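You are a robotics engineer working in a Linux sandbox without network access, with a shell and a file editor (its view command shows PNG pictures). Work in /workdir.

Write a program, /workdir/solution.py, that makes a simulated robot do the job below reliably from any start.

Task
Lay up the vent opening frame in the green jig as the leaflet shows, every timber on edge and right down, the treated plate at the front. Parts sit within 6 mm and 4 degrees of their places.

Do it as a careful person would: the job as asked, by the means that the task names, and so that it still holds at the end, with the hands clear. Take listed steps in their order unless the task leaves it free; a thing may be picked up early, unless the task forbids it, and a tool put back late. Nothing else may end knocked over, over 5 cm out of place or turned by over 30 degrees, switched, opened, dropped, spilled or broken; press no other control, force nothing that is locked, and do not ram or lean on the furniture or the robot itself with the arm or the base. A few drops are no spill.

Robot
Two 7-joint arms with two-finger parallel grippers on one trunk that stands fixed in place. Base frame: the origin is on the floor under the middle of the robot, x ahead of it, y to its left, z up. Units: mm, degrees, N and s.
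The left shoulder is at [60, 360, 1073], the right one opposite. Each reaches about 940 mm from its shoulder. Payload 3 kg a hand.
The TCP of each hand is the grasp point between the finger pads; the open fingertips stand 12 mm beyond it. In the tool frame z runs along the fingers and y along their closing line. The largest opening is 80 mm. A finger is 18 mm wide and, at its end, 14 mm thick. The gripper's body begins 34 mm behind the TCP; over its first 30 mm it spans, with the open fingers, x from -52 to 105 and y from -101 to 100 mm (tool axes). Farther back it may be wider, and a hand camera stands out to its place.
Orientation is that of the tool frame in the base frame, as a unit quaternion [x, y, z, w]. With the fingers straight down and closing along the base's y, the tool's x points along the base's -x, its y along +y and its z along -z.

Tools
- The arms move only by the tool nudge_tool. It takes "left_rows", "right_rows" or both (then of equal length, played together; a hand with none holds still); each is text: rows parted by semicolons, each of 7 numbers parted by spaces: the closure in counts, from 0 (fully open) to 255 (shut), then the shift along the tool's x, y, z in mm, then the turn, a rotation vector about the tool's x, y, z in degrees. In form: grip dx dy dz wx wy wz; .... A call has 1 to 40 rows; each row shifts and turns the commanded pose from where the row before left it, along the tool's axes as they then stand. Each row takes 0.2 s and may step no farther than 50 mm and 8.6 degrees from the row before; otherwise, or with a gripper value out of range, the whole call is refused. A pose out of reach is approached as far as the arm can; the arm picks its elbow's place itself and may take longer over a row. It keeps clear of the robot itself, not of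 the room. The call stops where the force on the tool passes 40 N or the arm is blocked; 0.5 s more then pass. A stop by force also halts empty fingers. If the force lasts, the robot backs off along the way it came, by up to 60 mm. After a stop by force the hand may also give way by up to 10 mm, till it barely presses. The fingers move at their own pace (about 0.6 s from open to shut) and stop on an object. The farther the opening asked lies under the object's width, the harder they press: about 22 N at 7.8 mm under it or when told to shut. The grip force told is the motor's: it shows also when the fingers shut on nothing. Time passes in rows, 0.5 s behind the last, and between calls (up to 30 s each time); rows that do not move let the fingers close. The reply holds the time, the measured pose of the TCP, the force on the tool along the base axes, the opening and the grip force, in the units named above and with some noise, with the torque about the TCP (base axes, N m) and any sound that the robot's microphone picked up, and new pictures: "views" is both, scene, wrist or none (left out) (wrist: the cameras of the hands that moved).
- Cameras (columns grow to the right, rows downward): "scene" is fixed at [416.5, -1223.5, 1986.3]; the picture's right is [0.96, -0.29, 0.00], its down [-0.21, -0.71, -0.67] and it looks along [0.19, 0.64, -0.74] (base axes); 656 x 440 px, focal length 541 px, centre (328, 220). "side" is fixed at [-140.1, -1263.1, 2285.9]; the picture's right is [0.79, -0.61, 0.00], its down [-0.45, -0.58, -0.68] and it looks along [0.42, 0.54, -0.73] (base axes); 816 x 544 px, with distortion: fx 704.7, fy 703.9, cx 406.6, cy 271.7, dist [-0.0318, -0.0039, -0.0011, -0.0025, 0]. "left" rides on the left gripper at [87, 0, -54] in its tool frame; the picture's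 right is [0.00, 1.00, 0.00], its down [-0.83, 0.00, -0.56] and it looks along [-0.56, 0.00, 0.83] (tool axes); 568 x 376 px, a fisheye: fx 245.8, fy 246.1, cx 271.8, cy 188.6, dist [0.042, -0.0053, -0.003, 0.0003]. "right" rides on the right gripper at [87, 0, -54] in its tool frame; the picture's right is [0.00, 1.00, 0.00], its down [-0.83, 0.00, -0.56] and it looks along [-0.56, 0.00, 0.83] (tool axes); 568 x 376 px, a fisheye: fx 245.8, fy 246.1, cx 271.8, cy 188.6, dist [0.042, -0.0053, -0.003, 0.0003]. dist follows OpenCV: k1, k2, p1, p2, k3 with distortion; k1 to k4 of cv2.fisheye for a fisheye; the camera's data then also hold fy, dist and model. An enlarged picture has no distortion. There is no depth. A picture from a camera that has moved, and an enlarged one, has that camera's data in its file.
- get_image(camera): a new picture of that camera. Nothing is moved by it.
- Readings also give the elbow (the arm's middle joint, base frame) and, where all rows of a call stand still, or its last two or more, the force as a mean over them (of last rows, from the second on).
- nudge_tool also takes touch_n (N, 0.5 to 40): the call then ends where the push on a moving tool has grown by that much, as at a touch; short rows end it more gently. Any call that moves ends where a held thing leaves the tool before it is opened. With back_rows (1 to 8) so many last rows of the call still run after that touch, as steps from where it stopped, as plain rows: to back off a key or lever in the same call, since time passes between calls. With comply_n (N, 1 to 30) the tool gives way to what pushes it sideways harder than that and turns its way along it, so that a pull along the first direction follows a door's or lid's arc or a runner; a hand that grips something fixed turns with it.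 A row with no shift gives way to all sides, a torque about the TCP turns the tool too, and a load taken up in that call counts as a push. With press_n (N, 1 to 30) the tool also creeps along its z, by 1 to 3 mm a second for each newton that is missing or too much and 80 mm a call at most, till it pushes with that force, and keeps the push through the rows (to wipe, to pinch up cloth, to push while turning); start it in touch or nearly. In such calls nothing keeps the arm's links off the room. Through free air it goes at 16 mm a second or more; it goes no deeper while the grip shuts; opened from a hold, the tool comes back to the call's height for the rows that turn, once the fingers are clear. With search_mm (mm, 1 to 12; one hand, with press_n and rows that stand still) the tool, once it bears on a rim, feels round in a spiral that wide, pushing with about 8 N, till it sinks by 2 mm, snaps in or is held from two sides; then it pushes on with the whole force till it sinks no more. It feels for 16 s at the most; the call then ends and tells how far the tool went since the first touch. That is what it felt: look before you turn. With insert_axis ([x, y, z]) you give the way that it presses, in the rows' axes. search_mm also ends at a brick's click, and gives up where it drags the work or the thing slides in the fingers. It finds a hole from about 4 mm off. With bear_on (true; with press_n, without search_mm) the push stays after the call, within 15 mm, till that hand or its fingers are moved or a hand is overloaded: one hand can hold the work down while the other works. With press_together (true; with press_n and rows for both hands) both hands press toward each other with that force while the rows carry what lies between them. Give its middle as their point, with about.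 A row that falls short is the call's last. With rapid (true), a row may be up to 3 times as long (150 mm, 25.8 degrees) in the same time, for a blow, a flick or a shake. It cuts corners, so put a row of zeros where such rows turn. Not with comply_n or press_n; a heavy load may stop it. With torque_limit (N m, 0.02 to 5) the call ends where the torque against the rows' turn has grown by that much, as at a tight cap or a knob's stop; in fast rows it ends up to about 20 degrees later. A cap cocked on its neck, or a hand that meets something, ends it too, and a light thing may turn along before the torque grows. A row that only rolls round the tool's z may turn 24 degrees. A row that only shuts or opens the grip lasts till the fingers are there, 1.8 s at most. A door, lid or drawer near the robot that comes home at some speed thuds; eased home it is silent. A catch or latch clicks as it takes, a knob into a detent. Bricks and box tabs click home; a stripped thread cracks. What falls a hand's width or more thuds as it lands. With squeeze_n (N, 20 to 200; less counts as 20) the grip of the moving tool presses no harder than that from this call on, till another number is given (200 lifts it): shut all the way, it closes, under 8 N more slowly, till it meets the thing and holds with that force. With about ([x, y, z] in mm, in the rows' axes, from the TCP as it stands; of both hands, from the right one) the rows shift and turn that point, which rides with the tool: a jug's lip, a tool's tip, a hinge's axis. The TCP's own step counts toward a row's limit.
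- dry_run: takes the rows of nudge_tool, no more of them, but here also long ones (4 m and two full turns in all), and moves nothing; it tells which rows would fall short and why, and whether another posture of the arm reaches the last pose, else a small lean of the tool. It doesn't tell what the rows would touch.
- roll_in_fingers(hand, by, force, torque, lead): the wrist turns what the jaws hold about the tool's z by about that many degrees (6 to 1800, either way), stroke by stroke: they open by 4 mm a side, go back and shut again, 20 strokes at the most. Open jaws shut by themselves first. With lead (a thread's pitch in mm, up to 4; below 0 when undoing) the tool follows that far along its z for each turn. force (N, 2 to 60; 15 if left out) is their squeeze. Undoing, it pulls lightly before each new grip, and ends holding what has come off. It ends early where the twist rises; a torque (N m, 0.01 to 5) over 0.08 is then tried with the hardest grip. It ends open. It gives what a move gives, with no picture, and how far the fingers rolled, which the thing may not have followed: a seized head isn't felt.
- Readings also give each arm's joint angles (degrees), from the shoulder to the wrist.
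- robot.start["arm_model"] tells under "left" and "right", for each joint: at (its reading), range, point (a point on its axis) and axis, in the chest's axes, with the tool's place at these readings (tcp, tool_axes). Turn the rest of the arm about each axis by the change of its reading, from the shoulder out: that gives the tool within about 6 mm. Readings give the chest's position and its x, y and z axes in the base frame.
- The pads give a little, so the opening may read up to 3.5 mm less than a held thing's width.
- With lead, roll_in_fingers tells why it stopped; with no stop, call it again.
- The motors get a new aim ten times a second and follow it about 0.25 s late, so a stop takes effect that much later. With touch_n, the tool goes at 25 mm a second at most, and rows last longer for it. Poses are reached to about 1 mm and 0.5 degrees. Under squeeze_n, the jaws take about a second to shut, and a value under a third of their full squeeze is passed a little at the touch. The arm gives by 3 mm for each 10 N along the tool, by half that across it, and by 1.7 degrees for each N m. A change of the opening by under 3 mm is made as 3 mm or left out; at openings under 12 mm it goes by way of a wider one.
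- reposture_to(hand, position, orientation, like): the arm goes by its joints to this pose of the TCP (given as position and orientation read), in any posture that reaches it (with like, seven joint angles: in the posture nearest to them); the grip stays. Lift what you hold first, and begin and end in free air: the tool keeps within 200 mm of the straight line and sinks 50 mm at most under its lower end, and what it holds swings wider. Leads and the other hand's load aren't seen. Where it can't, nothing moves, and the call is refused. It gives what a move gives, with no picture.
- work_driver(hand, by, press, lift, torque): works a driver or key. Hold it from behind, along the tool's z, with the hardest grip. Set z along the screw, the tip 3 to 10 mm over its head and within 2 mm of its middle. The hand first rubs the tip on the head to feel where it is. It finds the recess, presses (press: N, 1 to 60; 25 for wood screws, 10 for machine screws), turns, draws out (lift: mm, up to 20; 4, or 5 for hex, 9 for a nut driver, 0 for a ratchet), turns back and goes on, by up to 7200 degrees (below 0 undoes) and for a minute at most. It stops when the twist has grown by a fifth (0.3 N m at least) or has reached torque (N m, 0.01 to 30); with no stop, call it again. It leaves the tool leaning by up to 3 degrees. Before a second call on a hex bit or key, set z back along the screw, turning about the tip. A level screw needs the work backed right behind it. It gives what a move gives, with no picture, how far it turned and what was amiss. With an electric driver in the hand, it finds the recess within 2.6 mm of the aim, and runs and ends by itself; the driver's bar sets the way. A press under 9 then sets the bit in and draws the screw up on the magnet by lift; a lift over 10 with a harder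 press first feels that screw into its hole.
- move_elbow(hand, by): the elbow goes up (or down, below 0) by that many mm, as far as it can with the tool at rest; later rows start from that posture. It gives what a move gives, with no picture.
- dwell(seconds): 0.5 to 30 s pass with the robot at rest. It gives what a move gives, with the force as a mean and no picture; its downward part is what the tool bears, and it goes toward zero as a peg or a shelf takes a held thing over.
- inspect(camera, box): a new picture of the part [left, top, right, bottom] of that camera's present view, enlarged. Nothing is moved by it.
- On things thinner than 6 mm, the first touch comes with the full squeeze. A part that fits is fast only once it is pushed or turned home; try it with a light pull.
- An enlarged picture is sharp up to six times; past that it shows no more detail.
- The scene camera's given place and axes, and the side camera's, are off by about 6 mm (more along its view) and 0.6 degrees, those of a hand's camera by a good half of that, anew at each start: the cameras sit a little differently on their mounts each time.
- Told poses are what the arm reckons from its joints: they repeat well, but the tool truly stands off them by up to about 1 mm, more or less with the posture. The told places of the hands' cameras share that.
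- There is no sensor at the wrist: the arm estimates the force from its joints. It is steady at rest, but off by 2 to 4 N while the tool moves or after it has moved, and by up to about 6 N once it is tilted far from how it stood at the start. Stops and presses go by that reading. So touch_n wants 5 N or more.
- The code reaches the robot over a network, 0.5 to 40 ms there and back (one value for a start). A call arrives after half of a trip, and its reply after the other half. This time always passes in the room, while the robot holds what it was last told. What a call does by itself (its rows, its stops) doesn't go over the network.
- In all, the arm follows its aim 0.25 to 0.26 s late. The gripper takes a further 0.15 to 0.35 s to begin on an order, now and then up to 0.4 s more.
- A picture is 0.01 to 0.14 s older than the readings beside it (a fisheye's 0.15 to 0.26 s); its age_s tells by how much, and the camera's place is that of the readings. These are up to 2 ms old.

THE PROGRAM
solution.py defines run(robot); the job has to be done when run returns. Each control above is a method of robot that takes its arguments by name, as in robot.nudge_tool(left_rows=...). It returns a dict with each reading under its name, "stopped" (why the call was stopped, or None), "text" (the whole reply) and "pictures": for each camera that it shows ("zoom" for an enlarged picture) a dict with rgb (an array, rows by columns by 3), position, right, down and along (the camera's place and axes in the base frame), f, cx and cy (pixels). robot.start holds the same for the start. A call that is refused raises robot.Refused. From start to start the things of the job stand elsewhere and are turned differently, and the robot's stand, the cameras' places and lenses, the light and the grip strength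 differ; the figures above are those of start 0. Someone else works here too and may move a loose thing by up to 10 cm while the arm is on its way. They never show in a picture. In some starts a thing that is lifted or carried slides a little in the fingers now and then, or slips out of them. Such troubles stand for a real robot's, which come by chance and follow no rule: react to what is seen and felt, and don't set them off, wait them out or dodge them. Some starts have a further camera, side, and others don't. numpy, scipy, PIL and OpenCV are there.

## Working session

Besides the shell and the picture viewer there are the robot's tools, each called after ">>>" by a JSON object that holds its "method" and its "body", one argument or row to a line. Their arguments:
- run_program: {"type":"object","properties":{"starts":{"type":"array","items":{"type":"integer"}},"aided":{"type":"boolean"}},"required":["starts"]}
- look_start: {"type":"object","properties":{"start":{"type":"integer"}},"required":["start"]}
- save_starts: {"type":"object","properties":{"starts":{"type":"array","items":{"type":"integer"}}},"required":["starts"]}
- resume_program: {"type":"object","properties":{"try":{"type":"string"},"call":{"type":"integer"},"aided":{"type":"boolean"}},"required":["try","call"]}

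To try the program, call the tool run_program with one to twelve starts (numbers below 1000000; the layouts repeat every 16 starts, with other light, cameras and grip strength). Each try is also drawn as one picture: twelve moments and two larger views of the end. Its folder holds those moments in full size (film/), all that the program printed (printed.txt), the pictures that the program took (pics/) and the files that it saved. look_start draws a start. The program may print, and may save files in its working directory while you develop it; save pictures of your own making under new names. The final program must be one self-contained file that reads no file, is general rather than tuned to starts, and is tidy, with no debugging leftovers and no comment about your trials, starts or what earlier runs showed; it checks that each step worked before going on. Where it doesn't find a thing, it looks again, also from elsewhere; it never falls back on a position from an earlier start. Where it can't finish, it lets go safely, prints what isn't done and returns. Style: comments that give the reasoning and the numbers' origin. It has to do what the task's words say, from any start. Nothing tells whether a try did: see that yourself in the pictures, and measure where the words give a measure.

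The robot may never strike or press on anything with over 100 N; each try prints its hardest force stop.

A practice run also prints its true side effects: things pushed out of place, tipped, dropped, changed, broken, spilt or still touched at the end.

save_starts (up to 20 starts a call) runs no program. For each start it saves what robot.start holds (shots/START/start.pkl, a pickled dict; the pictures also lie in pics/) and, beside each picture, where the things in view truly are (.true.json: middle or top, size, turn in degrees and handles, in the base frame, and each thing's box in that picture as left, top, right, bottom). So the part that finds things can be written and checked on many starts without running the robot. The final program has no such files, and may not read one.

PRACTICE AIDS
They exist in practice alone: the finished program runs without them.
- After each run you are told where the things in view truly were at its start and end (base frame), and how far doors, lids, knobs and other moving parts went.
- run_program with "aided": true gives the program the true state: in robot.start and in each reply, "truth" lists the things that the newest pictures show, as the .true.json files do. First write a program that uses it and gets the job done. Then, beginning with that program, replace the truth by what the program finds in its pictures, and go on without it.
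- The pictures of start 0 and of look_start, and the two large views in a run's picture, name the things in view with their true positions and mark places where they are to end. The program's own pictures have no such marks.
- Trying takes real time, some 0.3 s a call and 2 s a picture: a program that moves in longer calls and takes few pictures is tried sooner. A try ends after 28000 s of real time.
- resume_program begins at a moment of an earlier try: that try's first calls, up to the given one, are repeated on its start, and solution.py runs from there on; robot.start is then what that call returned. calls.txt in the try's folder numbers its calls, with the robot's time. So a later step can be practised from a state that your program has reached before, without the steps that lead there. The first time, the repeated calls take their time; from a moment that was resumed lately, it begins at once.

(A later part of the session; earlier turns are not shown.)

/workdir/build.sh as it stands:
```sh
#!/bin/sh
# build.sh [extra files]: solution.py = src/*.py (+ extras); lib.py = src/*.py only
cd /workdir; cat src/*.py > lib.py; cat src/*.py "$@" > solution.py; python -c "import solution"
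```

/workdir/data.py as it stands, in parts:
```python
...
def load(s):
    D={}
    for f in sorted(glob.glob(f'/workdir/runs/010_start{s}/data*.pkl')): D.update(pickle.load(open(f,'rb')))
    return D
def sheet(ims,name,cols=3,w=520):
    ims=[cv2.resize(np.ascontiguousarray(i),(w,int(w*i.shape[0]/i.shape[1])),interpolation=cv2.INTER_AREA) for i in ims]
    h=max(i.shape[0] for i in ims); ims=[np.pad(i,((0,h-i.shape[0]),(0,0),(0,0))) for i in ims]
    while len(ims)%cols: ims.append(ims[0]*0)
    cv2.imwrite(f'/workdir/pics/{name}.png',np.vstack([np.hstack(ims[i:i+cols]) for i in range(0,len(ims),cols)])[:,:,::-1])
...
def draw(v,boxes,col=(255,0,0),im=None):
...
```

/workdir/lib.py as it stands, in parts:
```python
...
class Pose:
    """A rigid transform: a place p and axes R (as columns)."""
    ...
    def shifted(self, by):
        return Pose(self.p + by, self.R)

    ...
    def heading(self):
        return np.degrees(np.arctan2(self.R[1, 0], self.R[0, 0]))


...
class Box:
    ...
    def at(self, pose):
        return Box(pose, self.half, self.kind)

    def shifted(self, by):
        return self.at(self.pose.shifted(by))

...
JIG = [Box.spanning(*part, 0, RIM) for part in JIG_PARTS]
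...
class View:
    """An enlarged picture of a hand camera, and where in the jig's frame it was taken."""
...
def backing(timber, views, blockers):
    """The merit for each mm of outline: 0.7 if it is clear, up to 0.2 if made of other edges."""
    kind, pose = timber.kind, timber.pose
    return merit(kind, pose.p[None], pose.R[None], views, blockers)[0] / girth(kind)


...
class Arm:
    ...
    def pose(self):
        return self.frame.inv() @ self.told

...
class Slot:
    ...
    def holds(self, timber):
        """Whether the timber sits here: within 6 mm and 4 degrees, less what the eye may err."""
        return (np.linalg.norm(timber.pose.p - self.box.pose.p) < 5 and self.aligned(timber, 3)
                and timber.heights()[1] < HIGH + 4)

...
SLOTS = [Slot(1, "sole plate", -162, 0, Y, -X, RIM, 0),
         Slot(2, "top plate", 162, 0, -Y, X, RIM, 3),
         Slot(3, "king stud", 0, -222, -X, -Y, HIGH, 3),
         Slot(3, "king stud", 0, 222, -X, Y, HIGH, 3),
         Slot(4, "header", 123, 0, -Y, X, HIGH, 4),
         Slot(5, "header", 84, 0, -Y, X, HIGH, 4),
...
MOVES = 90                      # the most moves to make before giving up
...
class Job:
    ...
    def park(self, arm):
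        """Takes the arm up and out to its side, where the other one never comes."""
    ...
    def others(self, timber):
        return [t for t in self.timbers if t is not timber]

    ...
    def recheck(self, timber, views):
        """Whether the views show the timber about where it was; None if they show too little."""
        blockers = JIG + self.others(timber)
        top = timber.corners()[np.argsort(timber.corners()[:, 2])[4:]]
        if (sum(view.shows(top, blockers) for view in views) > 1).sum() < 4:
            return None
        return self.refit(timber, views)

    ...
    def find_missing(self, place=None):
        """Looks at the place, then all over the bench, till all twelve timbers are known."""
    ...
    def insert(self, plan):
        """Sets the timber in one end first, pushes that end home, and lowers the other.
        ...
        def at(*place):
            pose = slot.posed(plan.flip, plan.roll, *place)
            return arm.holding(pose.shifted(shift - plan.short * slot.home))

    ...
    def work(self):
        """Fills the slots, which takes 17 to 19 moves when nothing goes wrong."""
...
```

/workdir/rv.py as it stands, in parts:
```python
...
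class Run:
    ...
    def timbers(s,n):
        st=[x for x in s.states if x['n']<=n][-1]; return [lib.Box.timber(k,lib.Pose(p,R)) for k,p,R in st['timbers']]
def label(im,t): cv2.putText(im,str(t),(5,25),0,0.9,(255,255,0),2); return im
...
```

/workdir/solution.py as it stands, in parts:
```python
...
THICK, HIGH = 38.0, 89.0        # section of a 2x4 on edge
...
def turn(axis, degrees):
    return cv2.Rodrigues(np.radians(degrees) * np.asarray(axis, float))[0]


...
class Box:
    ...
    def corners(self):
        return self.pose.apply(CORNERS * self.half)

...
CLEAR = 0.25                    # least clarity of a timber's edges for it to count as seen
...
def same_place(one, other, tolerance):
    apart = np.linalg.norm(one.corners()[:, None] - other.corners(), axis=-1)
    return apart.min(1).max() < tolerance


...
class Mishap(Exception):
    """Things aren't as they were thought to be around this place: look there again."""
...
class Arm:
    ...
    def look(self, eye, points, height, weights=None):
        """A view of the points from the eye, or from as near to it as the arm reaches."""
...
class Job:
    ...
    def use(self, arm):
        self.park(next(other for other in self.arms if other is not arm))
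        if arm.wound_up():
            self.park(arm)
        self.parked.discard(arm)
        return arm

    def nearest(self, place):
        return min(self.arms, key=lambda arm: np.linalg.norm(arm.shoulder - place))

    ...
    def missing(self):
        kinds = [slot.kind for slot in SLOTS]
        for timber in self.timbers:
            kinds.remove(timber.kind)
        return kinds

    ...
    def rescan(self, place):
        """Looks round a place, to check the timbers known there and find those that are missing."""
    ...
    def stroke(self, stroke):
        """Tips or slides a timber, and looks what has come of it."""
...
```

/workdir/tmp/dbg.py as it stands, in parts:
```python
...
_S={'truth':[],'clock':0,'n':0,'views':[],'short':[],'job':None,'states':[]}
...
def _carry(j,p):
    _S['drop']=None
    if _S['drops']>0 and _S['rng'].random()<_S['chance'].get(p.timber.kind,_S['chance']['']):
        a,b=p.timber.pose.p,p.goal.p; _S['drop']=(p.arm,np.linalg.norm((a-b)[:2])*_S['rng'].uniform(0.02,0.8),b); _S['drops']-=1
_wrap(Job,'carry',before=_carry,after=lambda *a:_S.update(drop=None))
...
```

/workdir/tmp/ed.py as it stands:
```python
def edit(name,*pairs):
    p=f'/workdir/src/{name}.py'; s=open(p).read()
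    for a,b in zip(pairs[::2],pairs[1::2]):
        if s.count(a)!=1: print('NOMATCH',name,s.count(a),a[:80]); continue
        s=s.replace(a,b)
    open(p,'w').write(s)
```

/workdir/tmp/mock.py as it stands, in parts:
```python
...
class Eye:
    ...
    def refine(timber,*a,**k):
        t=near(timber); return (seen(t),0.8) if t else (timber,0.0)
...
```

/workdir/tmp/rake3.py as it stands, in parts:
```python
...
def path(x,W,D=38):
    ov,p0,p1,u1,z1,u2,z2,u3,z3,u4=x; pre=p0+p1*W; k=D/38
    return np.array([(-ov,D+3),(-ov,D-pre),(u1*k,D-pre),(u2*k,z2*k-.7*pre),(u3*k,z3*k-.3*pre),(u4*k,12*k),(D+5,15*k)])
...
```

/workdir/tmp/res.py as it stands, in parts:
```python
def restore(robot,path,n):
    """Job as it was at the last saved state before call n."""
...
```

View /workdir/runs/052_start209/film.png

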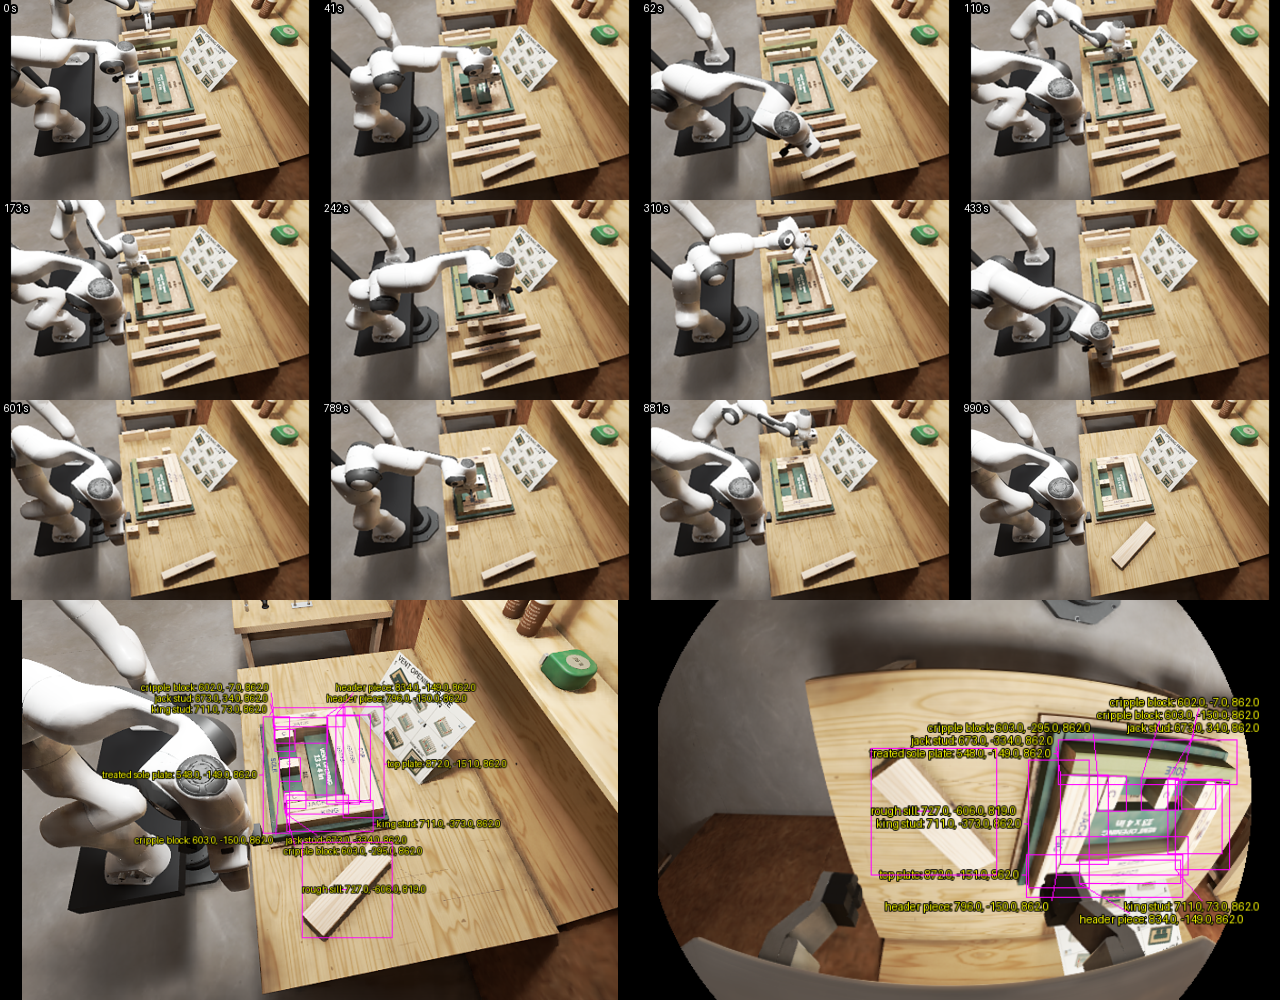

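```bash
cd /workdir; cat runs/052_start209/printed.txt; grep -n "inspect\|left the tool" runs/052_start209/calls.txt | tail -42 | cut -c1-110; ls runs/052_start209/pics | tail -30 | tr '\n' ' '
```

```text
Looking again, as a timber slipped from the fingers
Looking again, as a timber slipped from the fingers
Stopped, as no cripple can be got to its place
Not in place: cripple, sill
322:322 569.2 s inspect
326:326 577.3 s inspect
332:332 588.3 s inspect
335:335 591.2 s inspect
340:340 605.2 s inspect
344:344 608.4 s inspect
350:350 617.4 s inspect
353:353 624.5 s inspect
357:357 634.0 s inspect
363:363 645.4 s inspect
366:366 649.1 s inspect
369:369 655.3 s inspect
373:373 661.8 s inspect
379:379 670.3 s inspect
382:382 676.0 s inspect
391:391 697.1 s inspect
394:394 699.5 s inspect
400:400 708.8 s inspect
403:403 716.9 s inspect
407:407 726.4 s inspect
413:413 737.1 s inspect
416:416 739.8 s inspect
422:422 758.8 s inspect
426:426 764.2 s inspect
445:445 806.0 s inspect
448:448 808.5 s inspect
451:451 815.0 s inspect
455:455 819.8 s inspect
474:474 865.9 s inspect
477:477 868.4 s inspect
482:482 881.6 s inspect
486:486 887.2 s inspect
500:500 916.9 s inspect
503:503 923.0 s inspect
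508:508 933.9 s inspect
512:512 937.6 s inspect
518:518 946.9 s inspect
524:524 955.7 s inspect
527:527 960.8 s inspect
530:530 964.5 s inspect
534:534 969.4 s inspect
539:539 976.8 s inspect
504_zoom.json 504_zoom.png 524_zoom.json 524_zoom.png 527_zoom.json 527_zoom.png 533_zoom.json 533_zoom.png 537_zoom.json 537_zoom.png 551_zoom.json 551_zoom.png 554_zoom.json 554_zoom.png 560_zoom.json 560_zoom.png 564_zoom.json 564_zoom.png 570_zoom.json 570_zoom.png 576_zoom.json 576_zoom.png 579_zoom.json 579_zoom.png 582_zoom.json 582_zoom.png 586_zoom.json 586_zoom.png 591_zoom.json 591_zoom.png 
```

```bash
cd /workdir && ./build.sh tmp/dbg.py && cat tmp/lg.sh && cat rv.py
```

```text
# lg.sh RUN from to: compact log
grep -E "${4:-STROKE|MISHAP|loose|PICK|HOME|missing \['|stop:|STUCK}" runs/$1/log.txt | awk -v a=$2 -v b=$3 '$1>=a && $1<=b' | sed -E 's/^ *([0-9]+) +[0-9]+ +/\1 /; /STROKE|PICK/s/err \[[^]]*\] yaw [-0-9.]+ truetilt [0-9]+//; s/([0-9])\.[0-9]?([] ])/\1\2/g; s/  +/ /g; s/\[ /[/g; s/ \]/]/g' | cut -c1-150
# rebuild the Views of a debug run
import pickle,glob,numpy as np,cv2,lib
from data import sheet,draw,KIND,J0
class Run:
    def __init__(s,d):
        s.d=d if '/' in d else 'runs/'+d; D=pickle.load(open(s.d+'/dbg.pkl','rb')); s.views,s.states=D['views'],D['states']
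        s.files=sorted(glob.glob(s.d+'/pics/*_zoom.png'),key=lambda f:int(f.split('/')[-1].split('_')[0]))[-len(s.views):]
    def view(s,i):
        d=s.views[i]; pic=dict(d['meta'],rgb=cv2.imread(s.files[i])[:,:,::-1].copy())
        v=lib.View(pic,d['tcp'],d['opening'],lib.Pose(*d['frame']),d['error']); v.rgb=pic['rgb']; v.n=d['n']; v.stack=d['stack']; v.truth=d['truth']; return v
    def between(s,a,b): return [s.view(i) for i,d in enumerate(s.views) if a<=d['n']<=b]
    def tagged(s,t): return [s.view(i) for i,d in enumerate(s.views) if t in d['stack']]
    def timbers(s,n):
        st=[x for x in s.states if x['n']<=n][-1]; return [lib.Box.timber(k,lib.Pose(p,R)) for k,p,R in st['timbers']]
def label(im,t): cv2.putText(im,str(t),(5,25),0,0.9,(255,255,0),2); return im
if __name__=='__main__':
    import sys
    r=Run(sys.argv[1]); a,b=int(sys.argv[2]),int(sys.argv[3]); V=r.between(a,b); T=r.timbers(int(sys.argv[4])) if len(sys.argv)>4 else []
    sheet([label(draw(v,T),f'{v.n} {v.camera.p.round()}') for v in V],'a',min(len(V),4),420 if len(V)>3 else 540)
def dots(v,t,B=()):
    im=v.rgb.copy(); P,A,one,other,ch=lib.outline(t.kind,32); R=t.pose.R; P=t.pose.apply(P-0.4*ch*(one+other)); s,seen=v.support(P,A@R.T); sight=v.camera.p-P
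    seen&=((sight*(one@R.T)).sum(1)>0)|((sight*(other@R.T)).sum(1)>0); seen&=~lib.hidden(P,v.camera.p,B,margin=3,skip=0)
    for q,x in zip(v.project(P)[seen],s[seen]): cv2.circle(im,tuple(q.astype(int).tolist()),3,(255,0,0) if x<.15 else (255,200,0) if x<.4 else (0,160,0),-1)
    return im
```

>>> {"method": "run_program", "body": {
  "starts": [209,206],
  "aided": true
}}

```text
start 209: the program ran to its end; ended at 994 s after 542 calls; force stops 0; side effects: none; picture: runs/053_start209/film.png
truly, at the start (base frame, mm): treated sole plate middle [705.0, 259.0, 844.0], turned 4.0 degrees; top plate middle [785.0, -572.0, 844.0], turned 1.0 degrees; king stud middle [632.0, 174.0, 844.0], turned 0.0 degrees; king stud middle [817.0, -485.0, 844.0], turned 1.0 degrees; header piece middle [695.0, 355.0, 844.0], turned 0.0 degrees; header piece middle [664.0, -647.0, 844.0], turned 1.0 degrees; jack stud middle [574.0, 449.0, 844.0], turned 3.0 degrees; jack stud middle [816.0, 427.0, 844.0], turned 3.0 degrees; cripple block middle [828.0, 172.0, 844.0], turned 4.0 degrees; cripple block middle [613.0, -476.0, 844.0], turned -4.0 degrees; cripple block middle [482.0, -486.0, 844.0], turned -4.0 degrees; rough sill middle [775.0, -755.0, 844.0], turned 11.0 degrees
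truly, at the end (base frame, mm): treated sole plate middle [548.0, -150.0, 862.0], turned -90.0 degrees; top plate middle [872.0, -149.0, 862.0], turned 90.0 degrees; king stud middle [711.0, 72.0, 862.0], turned 0.0 degrees; king stud middle [711.0, -373.0, 862.0], turned 0.0 degrees; header piece middle [796.0, -149.0, 862.0], turned 90.0 degrees; header piece middle [834.0, -150.0, 862.0], turned 90.0 degrees; jack stud middle [674.0, -334.0, 862.0], turned 0.0 degrees; jack stud middle [671.0, 34.0, 862.0], turned 0.0 degrees; cripple block middle [603.0, -150.0, 862.0], turned 0.0 degrees; cripple block middle [602.0, -294.0, 862.0], turned -1.0 degrees; cripple block middle [602.0, -4.0, 862.0], turned 0.0 degrees; rough sill middle [659.0, -151.0, 862.0], turned 90.0 degrees
Looking again, as a timber slipped from the fingers
The frame is laid up.
[430] MISHAP a timber slipped from the fingers [118. 321.  93.]
[542] END 817s real, 115 views, open 0

start 206: the program ran to its end; ended at 1038 s after 573 calls; force stops 0; side effects: none; picture: runs/053_start206/film.png
truly, at the start (base frame, mm): treated sole plate middle [699.0, 250.0, 844.0], turned 1.0 degrees; top plate middle [840.0, -547.0, 844.0], turned 1.0 degrees; king stud middle [600.0, 189.0, 844.0], turned -1.0 degrees; king stud middle [830.0, -472.0, 844.0], turned 1.0 degrees; header piece middle [644.0, 350.0, 844.0], turned 0.0 degrees; header piece middle [813.0, -627.0, 844.0], turned 6.0 degrees; jack stud middle [602.0, 417.0, 844.0], turned -2.0 degrees; jack stud middle [878.0, 444.0, 844.0], turned -7.0 degrees; cripple block middle [873.0, 189.0, 844.0], turned 5.0 degrees; cripple block middle [615.0, -483.0, 844.0], turned 7.0 degrees; cripple block middle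 [509.0, -543.0, 844.0], turned -9.0 degrees; rough sill middle [706.0, -735.0, 844.0], turned 5.0 degrees
truly, at the end (base frame, mm): treated sole plate middle [548.0, -151.0, 862.0], turned -90.0 degrees; top plate middle [872.0, -149.0, 862.0], turned 90.0 degrees; king stud middle [711.0, 73.0, 862.0], turned 0.0 degrees; king stud middle [712.0, -372.0, 862.0], turned 0.0 degrees; header piece middle [795.0, -150.0, 862.0], turned 90.0 degrees; header piece middle [833.0, -149.0, 862.0], turned 90.0 degrees; jack stud middle [671.0, 34.0, 862.0], turned 0.0 degrees; jack stud middle [673.0, -334.0, 863.0], turned 0.0 degrees; cripple block middle [602.0, -150.0, 862.0], turned -1.0 degrees; cripple block middle [602.0, -294.0, 862.0], turned 0.0 degrees; cripple block middle [602.0, -6.0, 862.0], turned 0.0 degrees; rough sill middle [660.0, -150.0, 862.0], turned 90.0 degrees
Looking again, as a timber slipped from the fingers
Looking again, as a timber slipped from the fingers
The frame is laid up.
[265] MISHAP a timber slipped from the fingers [-66. 500.  76.]
[353] MISHAP a timber slipped from the fingers [-52. 269. 168.]
[573] END 868s real, 123 views, open 0
```

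```bash
cd /workdir && ./build.sh && cat > tmp/raw.py <<'E'
# views of a plain run, with the calibration of a logged run of the same start
import sys; sys.path.insert(0,'/workdir')
import json,glob,cv2,numpy as np,lib,rv,os
from lib import *
os.chdir('/workdir'); np.set_printoptions(suppress=True,linewidth=200,precision=1)
def axes(m): return Rotation.from_matrix(np.array([m['right'],m['down'],m['along']]).T).as_matrix()
def raw(run,logged,nums,hand,opening=80):
    r=rv.Run(logged); p,R,err=r.states[0]['arms'][hand][:3]
    ds=[d for d in r.views if np.allclose(d['error'],err)]
    off=np.median([(d['tcp']-d['meta']['position'])@axes(d['meta']) for d in ds],0)
    V=[]
    for n in nums:
        m=json.load(open(f'runs/{run}/pics/{n:03d}_zoom.json')); rgb=cv2.imread(f'runs/{run}/pics/{n:03d}_zoom.png')[:,:,::-1].copy()
        v=View(dict(m,rgb=rgb),np.array(m['position'])+axes(m)@off,opening,Pose(p,R),err); v.rgb=rgb; v.n=n; V.append(v)
    return r,V
E
cat > tmp/p209.py <<'E'
from raw import *
from data import sheet,draw
r,V=raw('052_start209','053_start209',[576,579,582,586,591],'right')
T=[t for t in r.timbers(9999) if t.kind!='sill']
j=Job.__new__(Job); j.timbers=T
for t in T:
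    b=t.at(t.pose); res=j.recheck(t,V)
    print(t.kind,b.pose.p,res,t.pose.p-b.pose.p,round(t.pose.heading()-b.pose.heading(),1),'backing %.2f'%backing(t,V,JIG+j.others(t)),any(s.holds(t) for s in SLOTS))
sheet([rv.label(draw(v,T),f'{v.n} {v.camera.p.round()}') for v in V],'a',3,500)
E
cd tmp && OMP_NUM_THREADS=1 python p209.py
```

```text
sole plate [-162.2    0.1   44.5] None [0. 0. 0.] 0.0 backing 0.28 True
top plate [162.9   0.5  44.5] True [-2.9 -2.   0. ] 0.2 backing 0.29 True
king stud [   0.3 -222.9   44.5] True [-0.8 -0.2  0. ] 0.2 backing 0.46 True
king stud [ -0.3 223.6  44.5] True [ 1.3 -3.   0. ] 359.9 backing 0.17 True
header [123.   -0.5  44.5] True [-2.3  1.1  0. ] 0.1 backing 0.00 True
header [84.8  1.2 44.5] None [0. 0. 0.] 0.0 backing 0.24 True
jack stud [-39.6 183.9  44.5] None [0. 0. 0.] 0.0 backing 0.11 True
jack stud [ -37.4 -182.8   44.5] True [-1.5 -2.1  0. ] -358.8 backing 0.26 True
cripple [-108.9 -144.3   44.5] True [ 0.4 -1.3  0. ] 0.3 backing 0.37 True
cripple [-108.8  145.7   44.5] True [ 1.7 -5.7  0. ] 1.2 backing 0.45 True
cripple [-108.6   -0.    44.5] None [0. 0. 0.] 0.0 backing 0.56 True
```

View /workdir/pics/a.png

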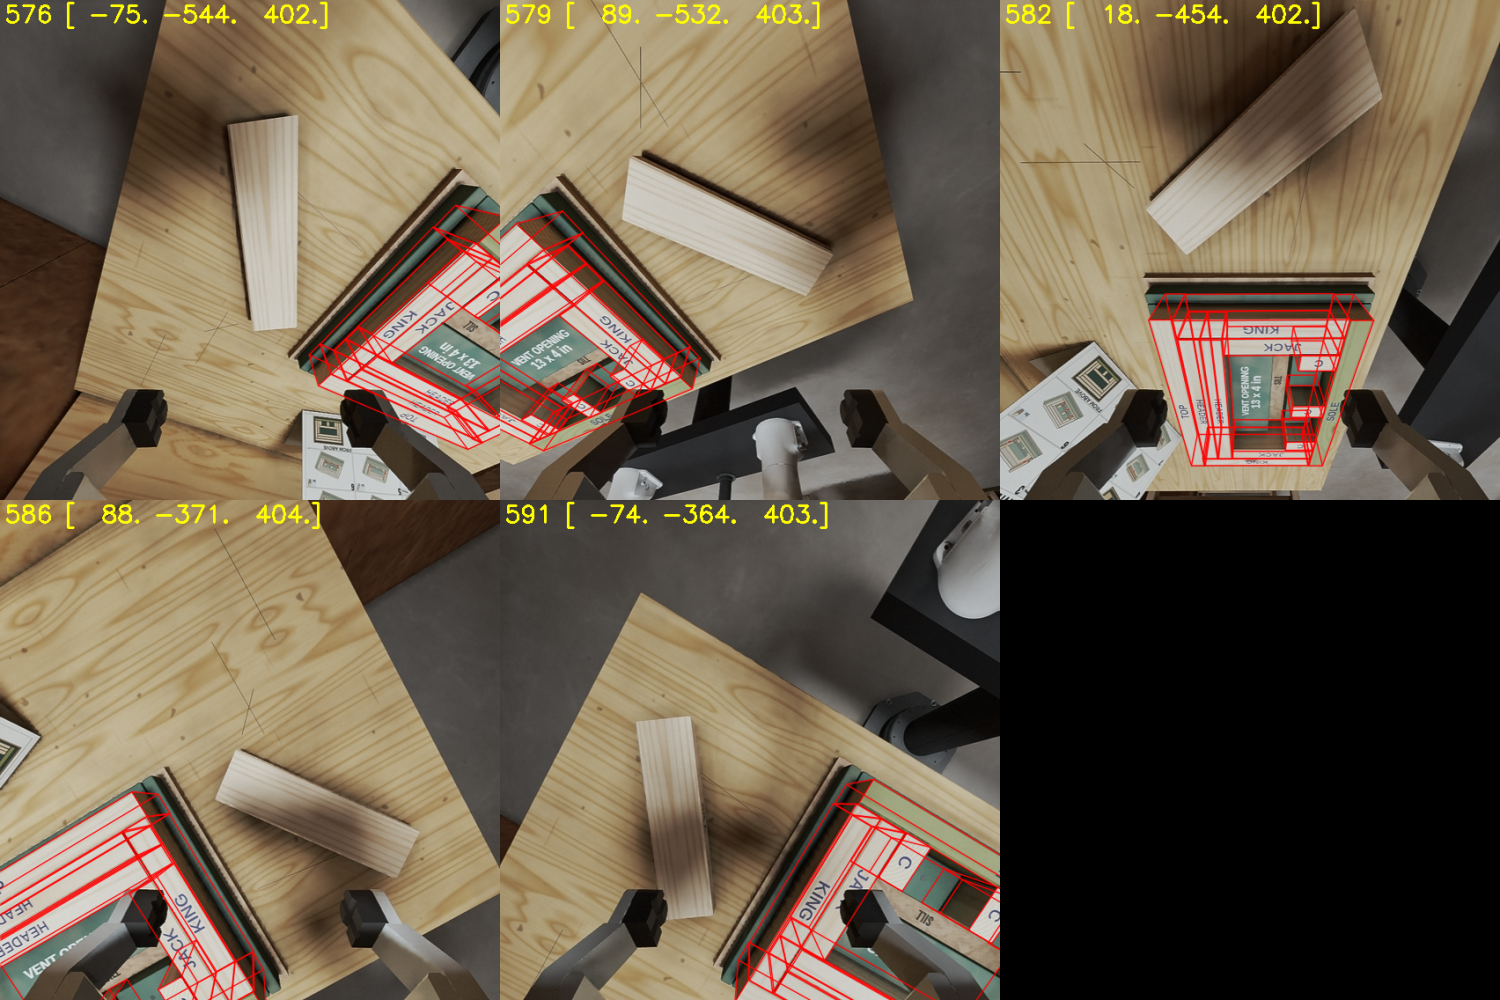

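```bash
cd /workdir/tmp && python - <<'E'
from ed import edit
edit('g_job',
'''            if self.missing():
                self.rescan(other)
''','''            if self.missing():
                self.rescan(other)
        # From afar a timber in its slot may seem 6 mm off, so a close look has the last word.
        for timber, slot in itertools.product(self.timbers, SLOTS):
            if same_place(timber, slot.box, 15) and not same_place(timber, slot.box, 3.5):
                self.measure(self.use(self.nearest(timber.pose.p)), timber, slot)
''',
'''            self.examine(arm, self.timbers[-1])''','''            self.examine(arm, self.timbers[-1], slot)''',
'''        arm.opening, stroke.timber.pose = 80.0, slot.box.pose
        self.examine(arm, stroke.timber)''','''        arm.opening, stroke.timber.pose = 80.0, slot.box.pose
        self.examine(arm, stroke.timber, slot)''',
'''    def examine(self, arm, timber):
        """Measures from both sides how a timber has come to rest in its slot."""
        middle, across = timber.pose.p * (1, 1, 0), timber.pose.R[:, 1]
        top = timber.corners()[1::2]
        height = HIGH + max(170, 1.1 * timber.half[0])
        eyes = [middle + side * 60 * across + height * Z for side in (-1, 1)]
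        views = [arm.look(eye, top, self.height()) for eye in eyes]
        blockers = JIG + self.others(timber)
        fitted, clarity = refine(timber, views, blockers, (5, 4, 2.5), (0, 1, 2, 4, 5), 32)
        if clarity < CLEAR or not any(slot.holds(fitted) for slot in SLOTS):
            self.timbers.remove(timber)
            self.lost.append(timber)
            raise Mishap("a timber doesn't sit as it should", timber.pose.p)
        timber.pose = Pose([*fitted.pose.p[:2], HIGH / 2], turn(Z, fitted.pose.heading()))
''','''    def measure(self, arm, timber, slot):
        """Looks from both sides whether the timber sits in the slot; if so, takes its pose."""
        above = slot.box.pose.p + Z * (HIGH / 2 + max(170, 1.1 * timber.half[0]))
        views = [arm.look(above + side * 60 * slot.sideways, slot.box.corners()[1::2],
                          self.height()) for side in (-1, 1)]
        blockers = JIG + self.others(timber)
        fitted, clarity = refine(slot.box, views, blockers, (5, 4, 2.5), (0, 1, 2, 4, 5), 32)
        seated = clarity > CLEAR and slot.holds(fitted)
        if seated:
            timber.pose = Pose([*fitted.pose.p[:2], HIGH / 2], turn(Z, fitted.pose.heading()))
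        return seated

    def examine(self, arm, timber, slot):
        """Makes sure of a timber that has just been put into its slot."""
        if not self.measure(arm, timber, slot):
            self.timbers.remove(timber)
            self.lost.append(timber)
            raise Mishap("a timber doesn't sit as it should", timber.pose.p)
''')
E
grep -n "examine\|measure" mock.py m_*.py dbg.py | head; cat x.py; cd ..; ./build.sh; awk 'length>100' solution.py
```

```text
dbg.py:102:    if who=='examine': log('  exam',_show(r[0]),f'clarity {r[1]:.2f}')
_S.update(drops=3,moves=1,chance={'':0.22}); MOVES=50
```

```bash
cd /workdir/tmp && python - <<'E'
from ed import edit
edit('g_job',
'''        arm.opening, stroke.timber.pose = 80.0, slot.box.pose
''','''        stroke.timber.pose = slot.box.pose
''',
'''        above = slot.box.pose.p + Z * (HIGH / 2 + max(170, 1.1 * timber.half[0]))
''','''        arm.opening = 80.0
        above = slot.box.pose.p + Z * (HIGH / 2 + max(170, 1.1 * timber.half[0]))
''')
E
sed -i "s/if who=='examine'/if who=='measure'/" dbg.py; cat res.py; sed -n '516,525p' ../runs/052_start209/calls.txt | cut -c1-160
```

```text
def restore(robot,path,n):
    """Job as it was at the last saved state before call n."""
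    S=_pk.load(open(path,'rb'))['states']; st=[s for s in S if s['n']<=n][-1]
    job=Job(robot); job.timbers=[Box.timber(k,Pose(p,R)) for k,p,R in st['timbers']]
    for a in job.arms:
        p,R,e,ap,aR,o=st['arms'][a.name]; a.frame=Pose(p,R); a.error=e; a.opening=o
        if st['n']==n: a.aim=Pose(ap,aR)
        if a.name in st['parked']: job.parked.add(a)
    job.leaflet=Box(Pose(*st['leaflet'][:2]),st['leaflet'][2]); job.area=st['area']
    return job
516 946.0 s nudge_tool
517 946.9 s nudge_tool
518 946.9 s inspect
519 950.1 s nudge_tool
520 951.4 s nudge_tool
521 953.0 s nudge_tool
522 954.7 s nudge_tool
523 955.7 s nudge_tool
524 955.7 s inspect
525 959.9 s nudge_tool
```

```bash
cd /workdir && cat > tmp/x.py <<'E'
def _run(robot):
    job=restore(robot,'/workdir/runs/053_start209/dbg.pkl',9999)
    job.timbers=[t for t in job.timbers if t.kind!='sill']; job.parked={job.arms[1]}
    for t in job.timbers:
        if t.kind=='cripple' and t.pose.p[1]>100: t.pose=t.pose.shifted((0,-2.5,0))
    job.find_missing(np.array([37,-453,100.]))
    job.work()
    for a in job.arms: job.park(a)
E
./build.sh tmp/dbg.py tmp/res.py tmp/x.py
```

```text
(no output)
```

>>> {"method": "resume_program", "body": {
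  "try": "052_start209",
  "call": 521,
  "aided": true
}}

```text
start 209: the program ran to its end; ended at 1135 s after 105 calls; force stops 0; side effects: none; picture: runs/054_start209/film.png
truly, at the start (base frame, mm): treated sole plate middle [705.0, 259.0, 844.0], turned 4.0 degrees; top plate middle [785.0, -572.0, 844.0], turned 1.0 degrees; king stud middle [632.0, 174.0, 844.0], turned 0.0 degrees; king stud middle [817.0, -485.0, 844.0], turned 1.0 degrees; header piece middle [695.0, 355.0, 844.0], turned 0.0 degrees; header piece middle [664.0, -647.0, 844.0], turned 1.0 degrees; jack stud middle [574.0, 449.0, 844.0], turned 3.0 degrees; jack stud middle [816.0, 427.0, 844.0], turned 3.0 degrees; cripple block middle [828.0, 172.0, 844.0], turned 4.0 degrees; cripple block middle [613.0, -476.0, 844.0], turned -4.0 degrees; cripple block middle [482.0, -486.0, 844.0], turned -4.0 degrees; rough sill middle [775.0, -755.0, 844.0], turned 11.0 degrees
truly, at the end (base frame, mm): treated sole plate middle [548.0, -149.0, 862.0], turned -90.0 degrees; top plate middle [872.0, -151.0, 862.0], turned -90.0 degrees; king stud middle [711.0, 73.0, 862.0], turned 0.0 degrees; king stud middle [711.0, -373.0, 862.0], turned 0.0 degrees; header piece middle [796.0, -150.0, 862.0], turned 90.0 degrees; header piece middle [834.0, -149.0, 862.0], turned 90.0 degrees; jack stud middle [673.0, -334.0, 862.0], turned 0.0 degrees; jack stud middle [673.0, 34.0, 862.0], turned 0.0 degrees; cripple block middle [603.0, -150.0, 862.0], turned 0.0 degrees; cripple block middle [603.0, -295.0, 862.0], turned 0.0 degrees; cripple block middle [602.0, -7.0, 862.0], turned 0.0 degrees; rough sill middle [660.0, -149.0, 862.0], turned 90.0 degrees
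[105] END 146s real, 26 views, open 0
```

```bash
cd /workdir && cut -c1-170 runs/054_start209/log.txt | grep -v "hold\|feel\|joints"
```

```text
   0     0 RESCAN [  37. -453.  100.] ['sill']
  18   977   loose cripple [-107.9  138.7   44.5] h-178.7 t0.0 err [ 0.1 -4.3  0.5] yaw 1.3 truetilt 0
  18   977   loose sill [  15.3 -456.4    1. ] h-143.9 t90.0 err [-1.7 -0.4  0. ] yaw 0.1 truetilt 90
  18   977   missing []
  24   993   exam top plate [161.   -1.5  44.8] h-90.0 t0.0 err [-1.  -0.5  0.8] yaw 0.0 truetilt 0 clarity 0.68
  30   998   exam header [122.8   0.7  44.3] h-89.9 t0.1 err [-1.2 -0.3  0.3] yaw 0.1 truetilt 0 clarity 0.79
  36  1005   exam cripple [-108.8  143.    43.8] h-179.9 t0.1 err [-0.8  0.  -0.2] yaw 0.1 truetilt 0 clarity 0.97
  36  1005 STROKE right rake cost 2 sill [  15.3 -456.4    1. ] h-143.9 t90.0 err [-1.7 -0.4  0. ] yaw 0.1 truetilt 90 from [ -22.8 -424.9   31.7] to [ -52.5 -384.1    8.
  49  1019   fit 3 sill [  14.8 -456.     1. ] h-143.9 t90.0 err [-2.2 -0.   0. ] yaw 0.1 truetilt 90 clarity 0.88
  53  1029    stop: stopped in row 11 (right hand): the force on the tool changed by as much as was asked; the commanded pose now  [-0.4  0.   2.6]
  55  1038 RESCAN [ -22.1 -405.1   29.5] []
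  73  1062   fit 5 sill [  10.8 -455.1    1. ] h-146.2 t90.0 err [ 17.8 -33.1 -25. ] yaw -4.2 truetilt 180 clarity 0.09
  73  1062   loose sill [  -8.8 -422.4   26.4] h38.0 t0.4 err [-1.8 -0.4  0.4] yaw 0.0 truetilt 180
  73  1062   missing []
  73  1062 PICK right sill [  -8.8 -422.4   26.4] h38.0 t0.4 err [-1.8 -0.4  0.4] yaw 0.0 truetilt 180 d12 L0 u0 o52 r0 -> slot [-48.    1.2 174.4]
  76  1073   fit 1 sill [ -10.3 -422.5   26.4] h38.1 t0.4 err [-3.3 -0.5  0.4] yaw 0.1 truetilt 180 clarity 0.75
  80  1078   fit 2 sill [ -10.2 -422.6   26.4] h38.0 t0.4 err [-3.2 -0.6  0.4] yaw 0.0 truetilt 180 clarity 0.82
  83  1084   took 38.0 34.8 sill [ -10.2 -422.7   26.4] h38.0 t0.3 err [-2.2 -1.7 -0.6] yaw 0.0 truetilt 180
 102  1123   exam sill [-51.5   1.2  44.1] h-90.0 t0.1 err [-1.5  0.2  0.1] yaw -0.0 truetilt 180 clarity 0.93
 105  1135 END 146s real, 26 views, open 0
```

```bash
cd /workdir && f=$(ls runs/054_start209/pics/*_zoom.png | sort -V | tail -1); python -c "
import cv2,sys
im=cv2.imread('$f'); print(im.shape); cv2.imwrite('pics/a.png',cv2.resize(im,(560,560*im.shape[0]//im.shape[1]),interpolation=cv2.INTER_AREA))"; python - <<'E'
import json
j=json.load(open('/workdir/shots/0/pics/000_scene.true.json'))
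j=j if isinstance(j,list) else j
print(json.dumps(j)[:1200])
E
```

```text
(568, 568, 3)
{"time_s": 0.0, "things": [{"name": "treated sole plate", "centre": [708.0, 263.0, 844.0], "size": [482.0, 38.0, 89.0], "yaw": -3.0, "tilt": 0, "foot_top_z": [800.0, 889.0], "box": [247, 94, 354, 129]}, {"name": "top plate", "centre": [742.0, -558.0, 844.0], "size": [482.0, 38.0, 89.0], "yaw": -3.0, "tilt": 0, "foot_top_z": [800.0, 889.0], "box": [276, 278, 472, 348]}, {"name": "king stud", "centre": [598.0, 178.0, 844.0], "size": [284.0, 38.0, 89.0], "yaw": 6.0, "tilt": 0, "foot_top_z": [800.0, 889.0], "box": [217, 115, 300, 163]}, {"name": "king stud", "centre": [819.0, -467.0, 844.0], "size": [284.0, 38.0, 89.0], "yaw": 2.0, "tilt": 0, "foot_top_z": [800.0, 889.0], "box": [337, 247, 446, 303]}, {"name": "header piece", "centre": [763.0, 344.0, 844.0], "size": [404.0, 38.0, 89.0], "yaw": 3.0, "tilt": 0, "foot_top_z": [800.0, 889.0], "box": [245, 78, 349, 109]}, {"name": "header piece", "centre": [740.0, -649.0, 844.0], "size": [404.0, 38.0, 89.0], "yaw": 1.0, "tilt": 0, "foot_top_z": [800.0, 889.0], "box": [302, 306, 472, 384]}, {"name": "jack stud", "centre": [610.0, 456.0, 844.0], "size": [206.0, 38.0, 89.0], "yaw": -19.0, "tilt": 0, "foot_top_z": [800.0, 889.0], "box": [236, 7
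```

View /workdir/pics/a.png

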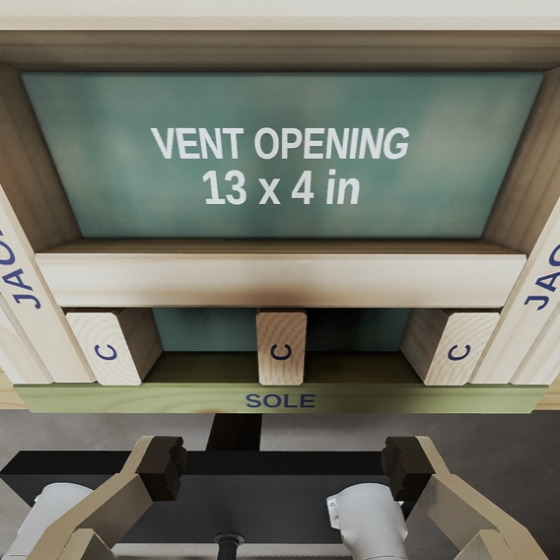

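```bash
cd /workdir && sed -i "s/_S\['rng'\].uniform(0.02,0.8)/_S['rng'].uniform(*_S.get('span',(0.02,0.8)))/" tmp/dbg.py && cat > tmp/x.py <<'E'
_S.update(drops=4,moves=0,span=(0.5,1.0),chance={'':0.0,'header':0.15,'jack stud':0.3,'cripple':0.3,'sill':0.7}); MOVES=55
E
./build.sh tmp/dbg.py tmp/x.py
```

```text
(no output)
```

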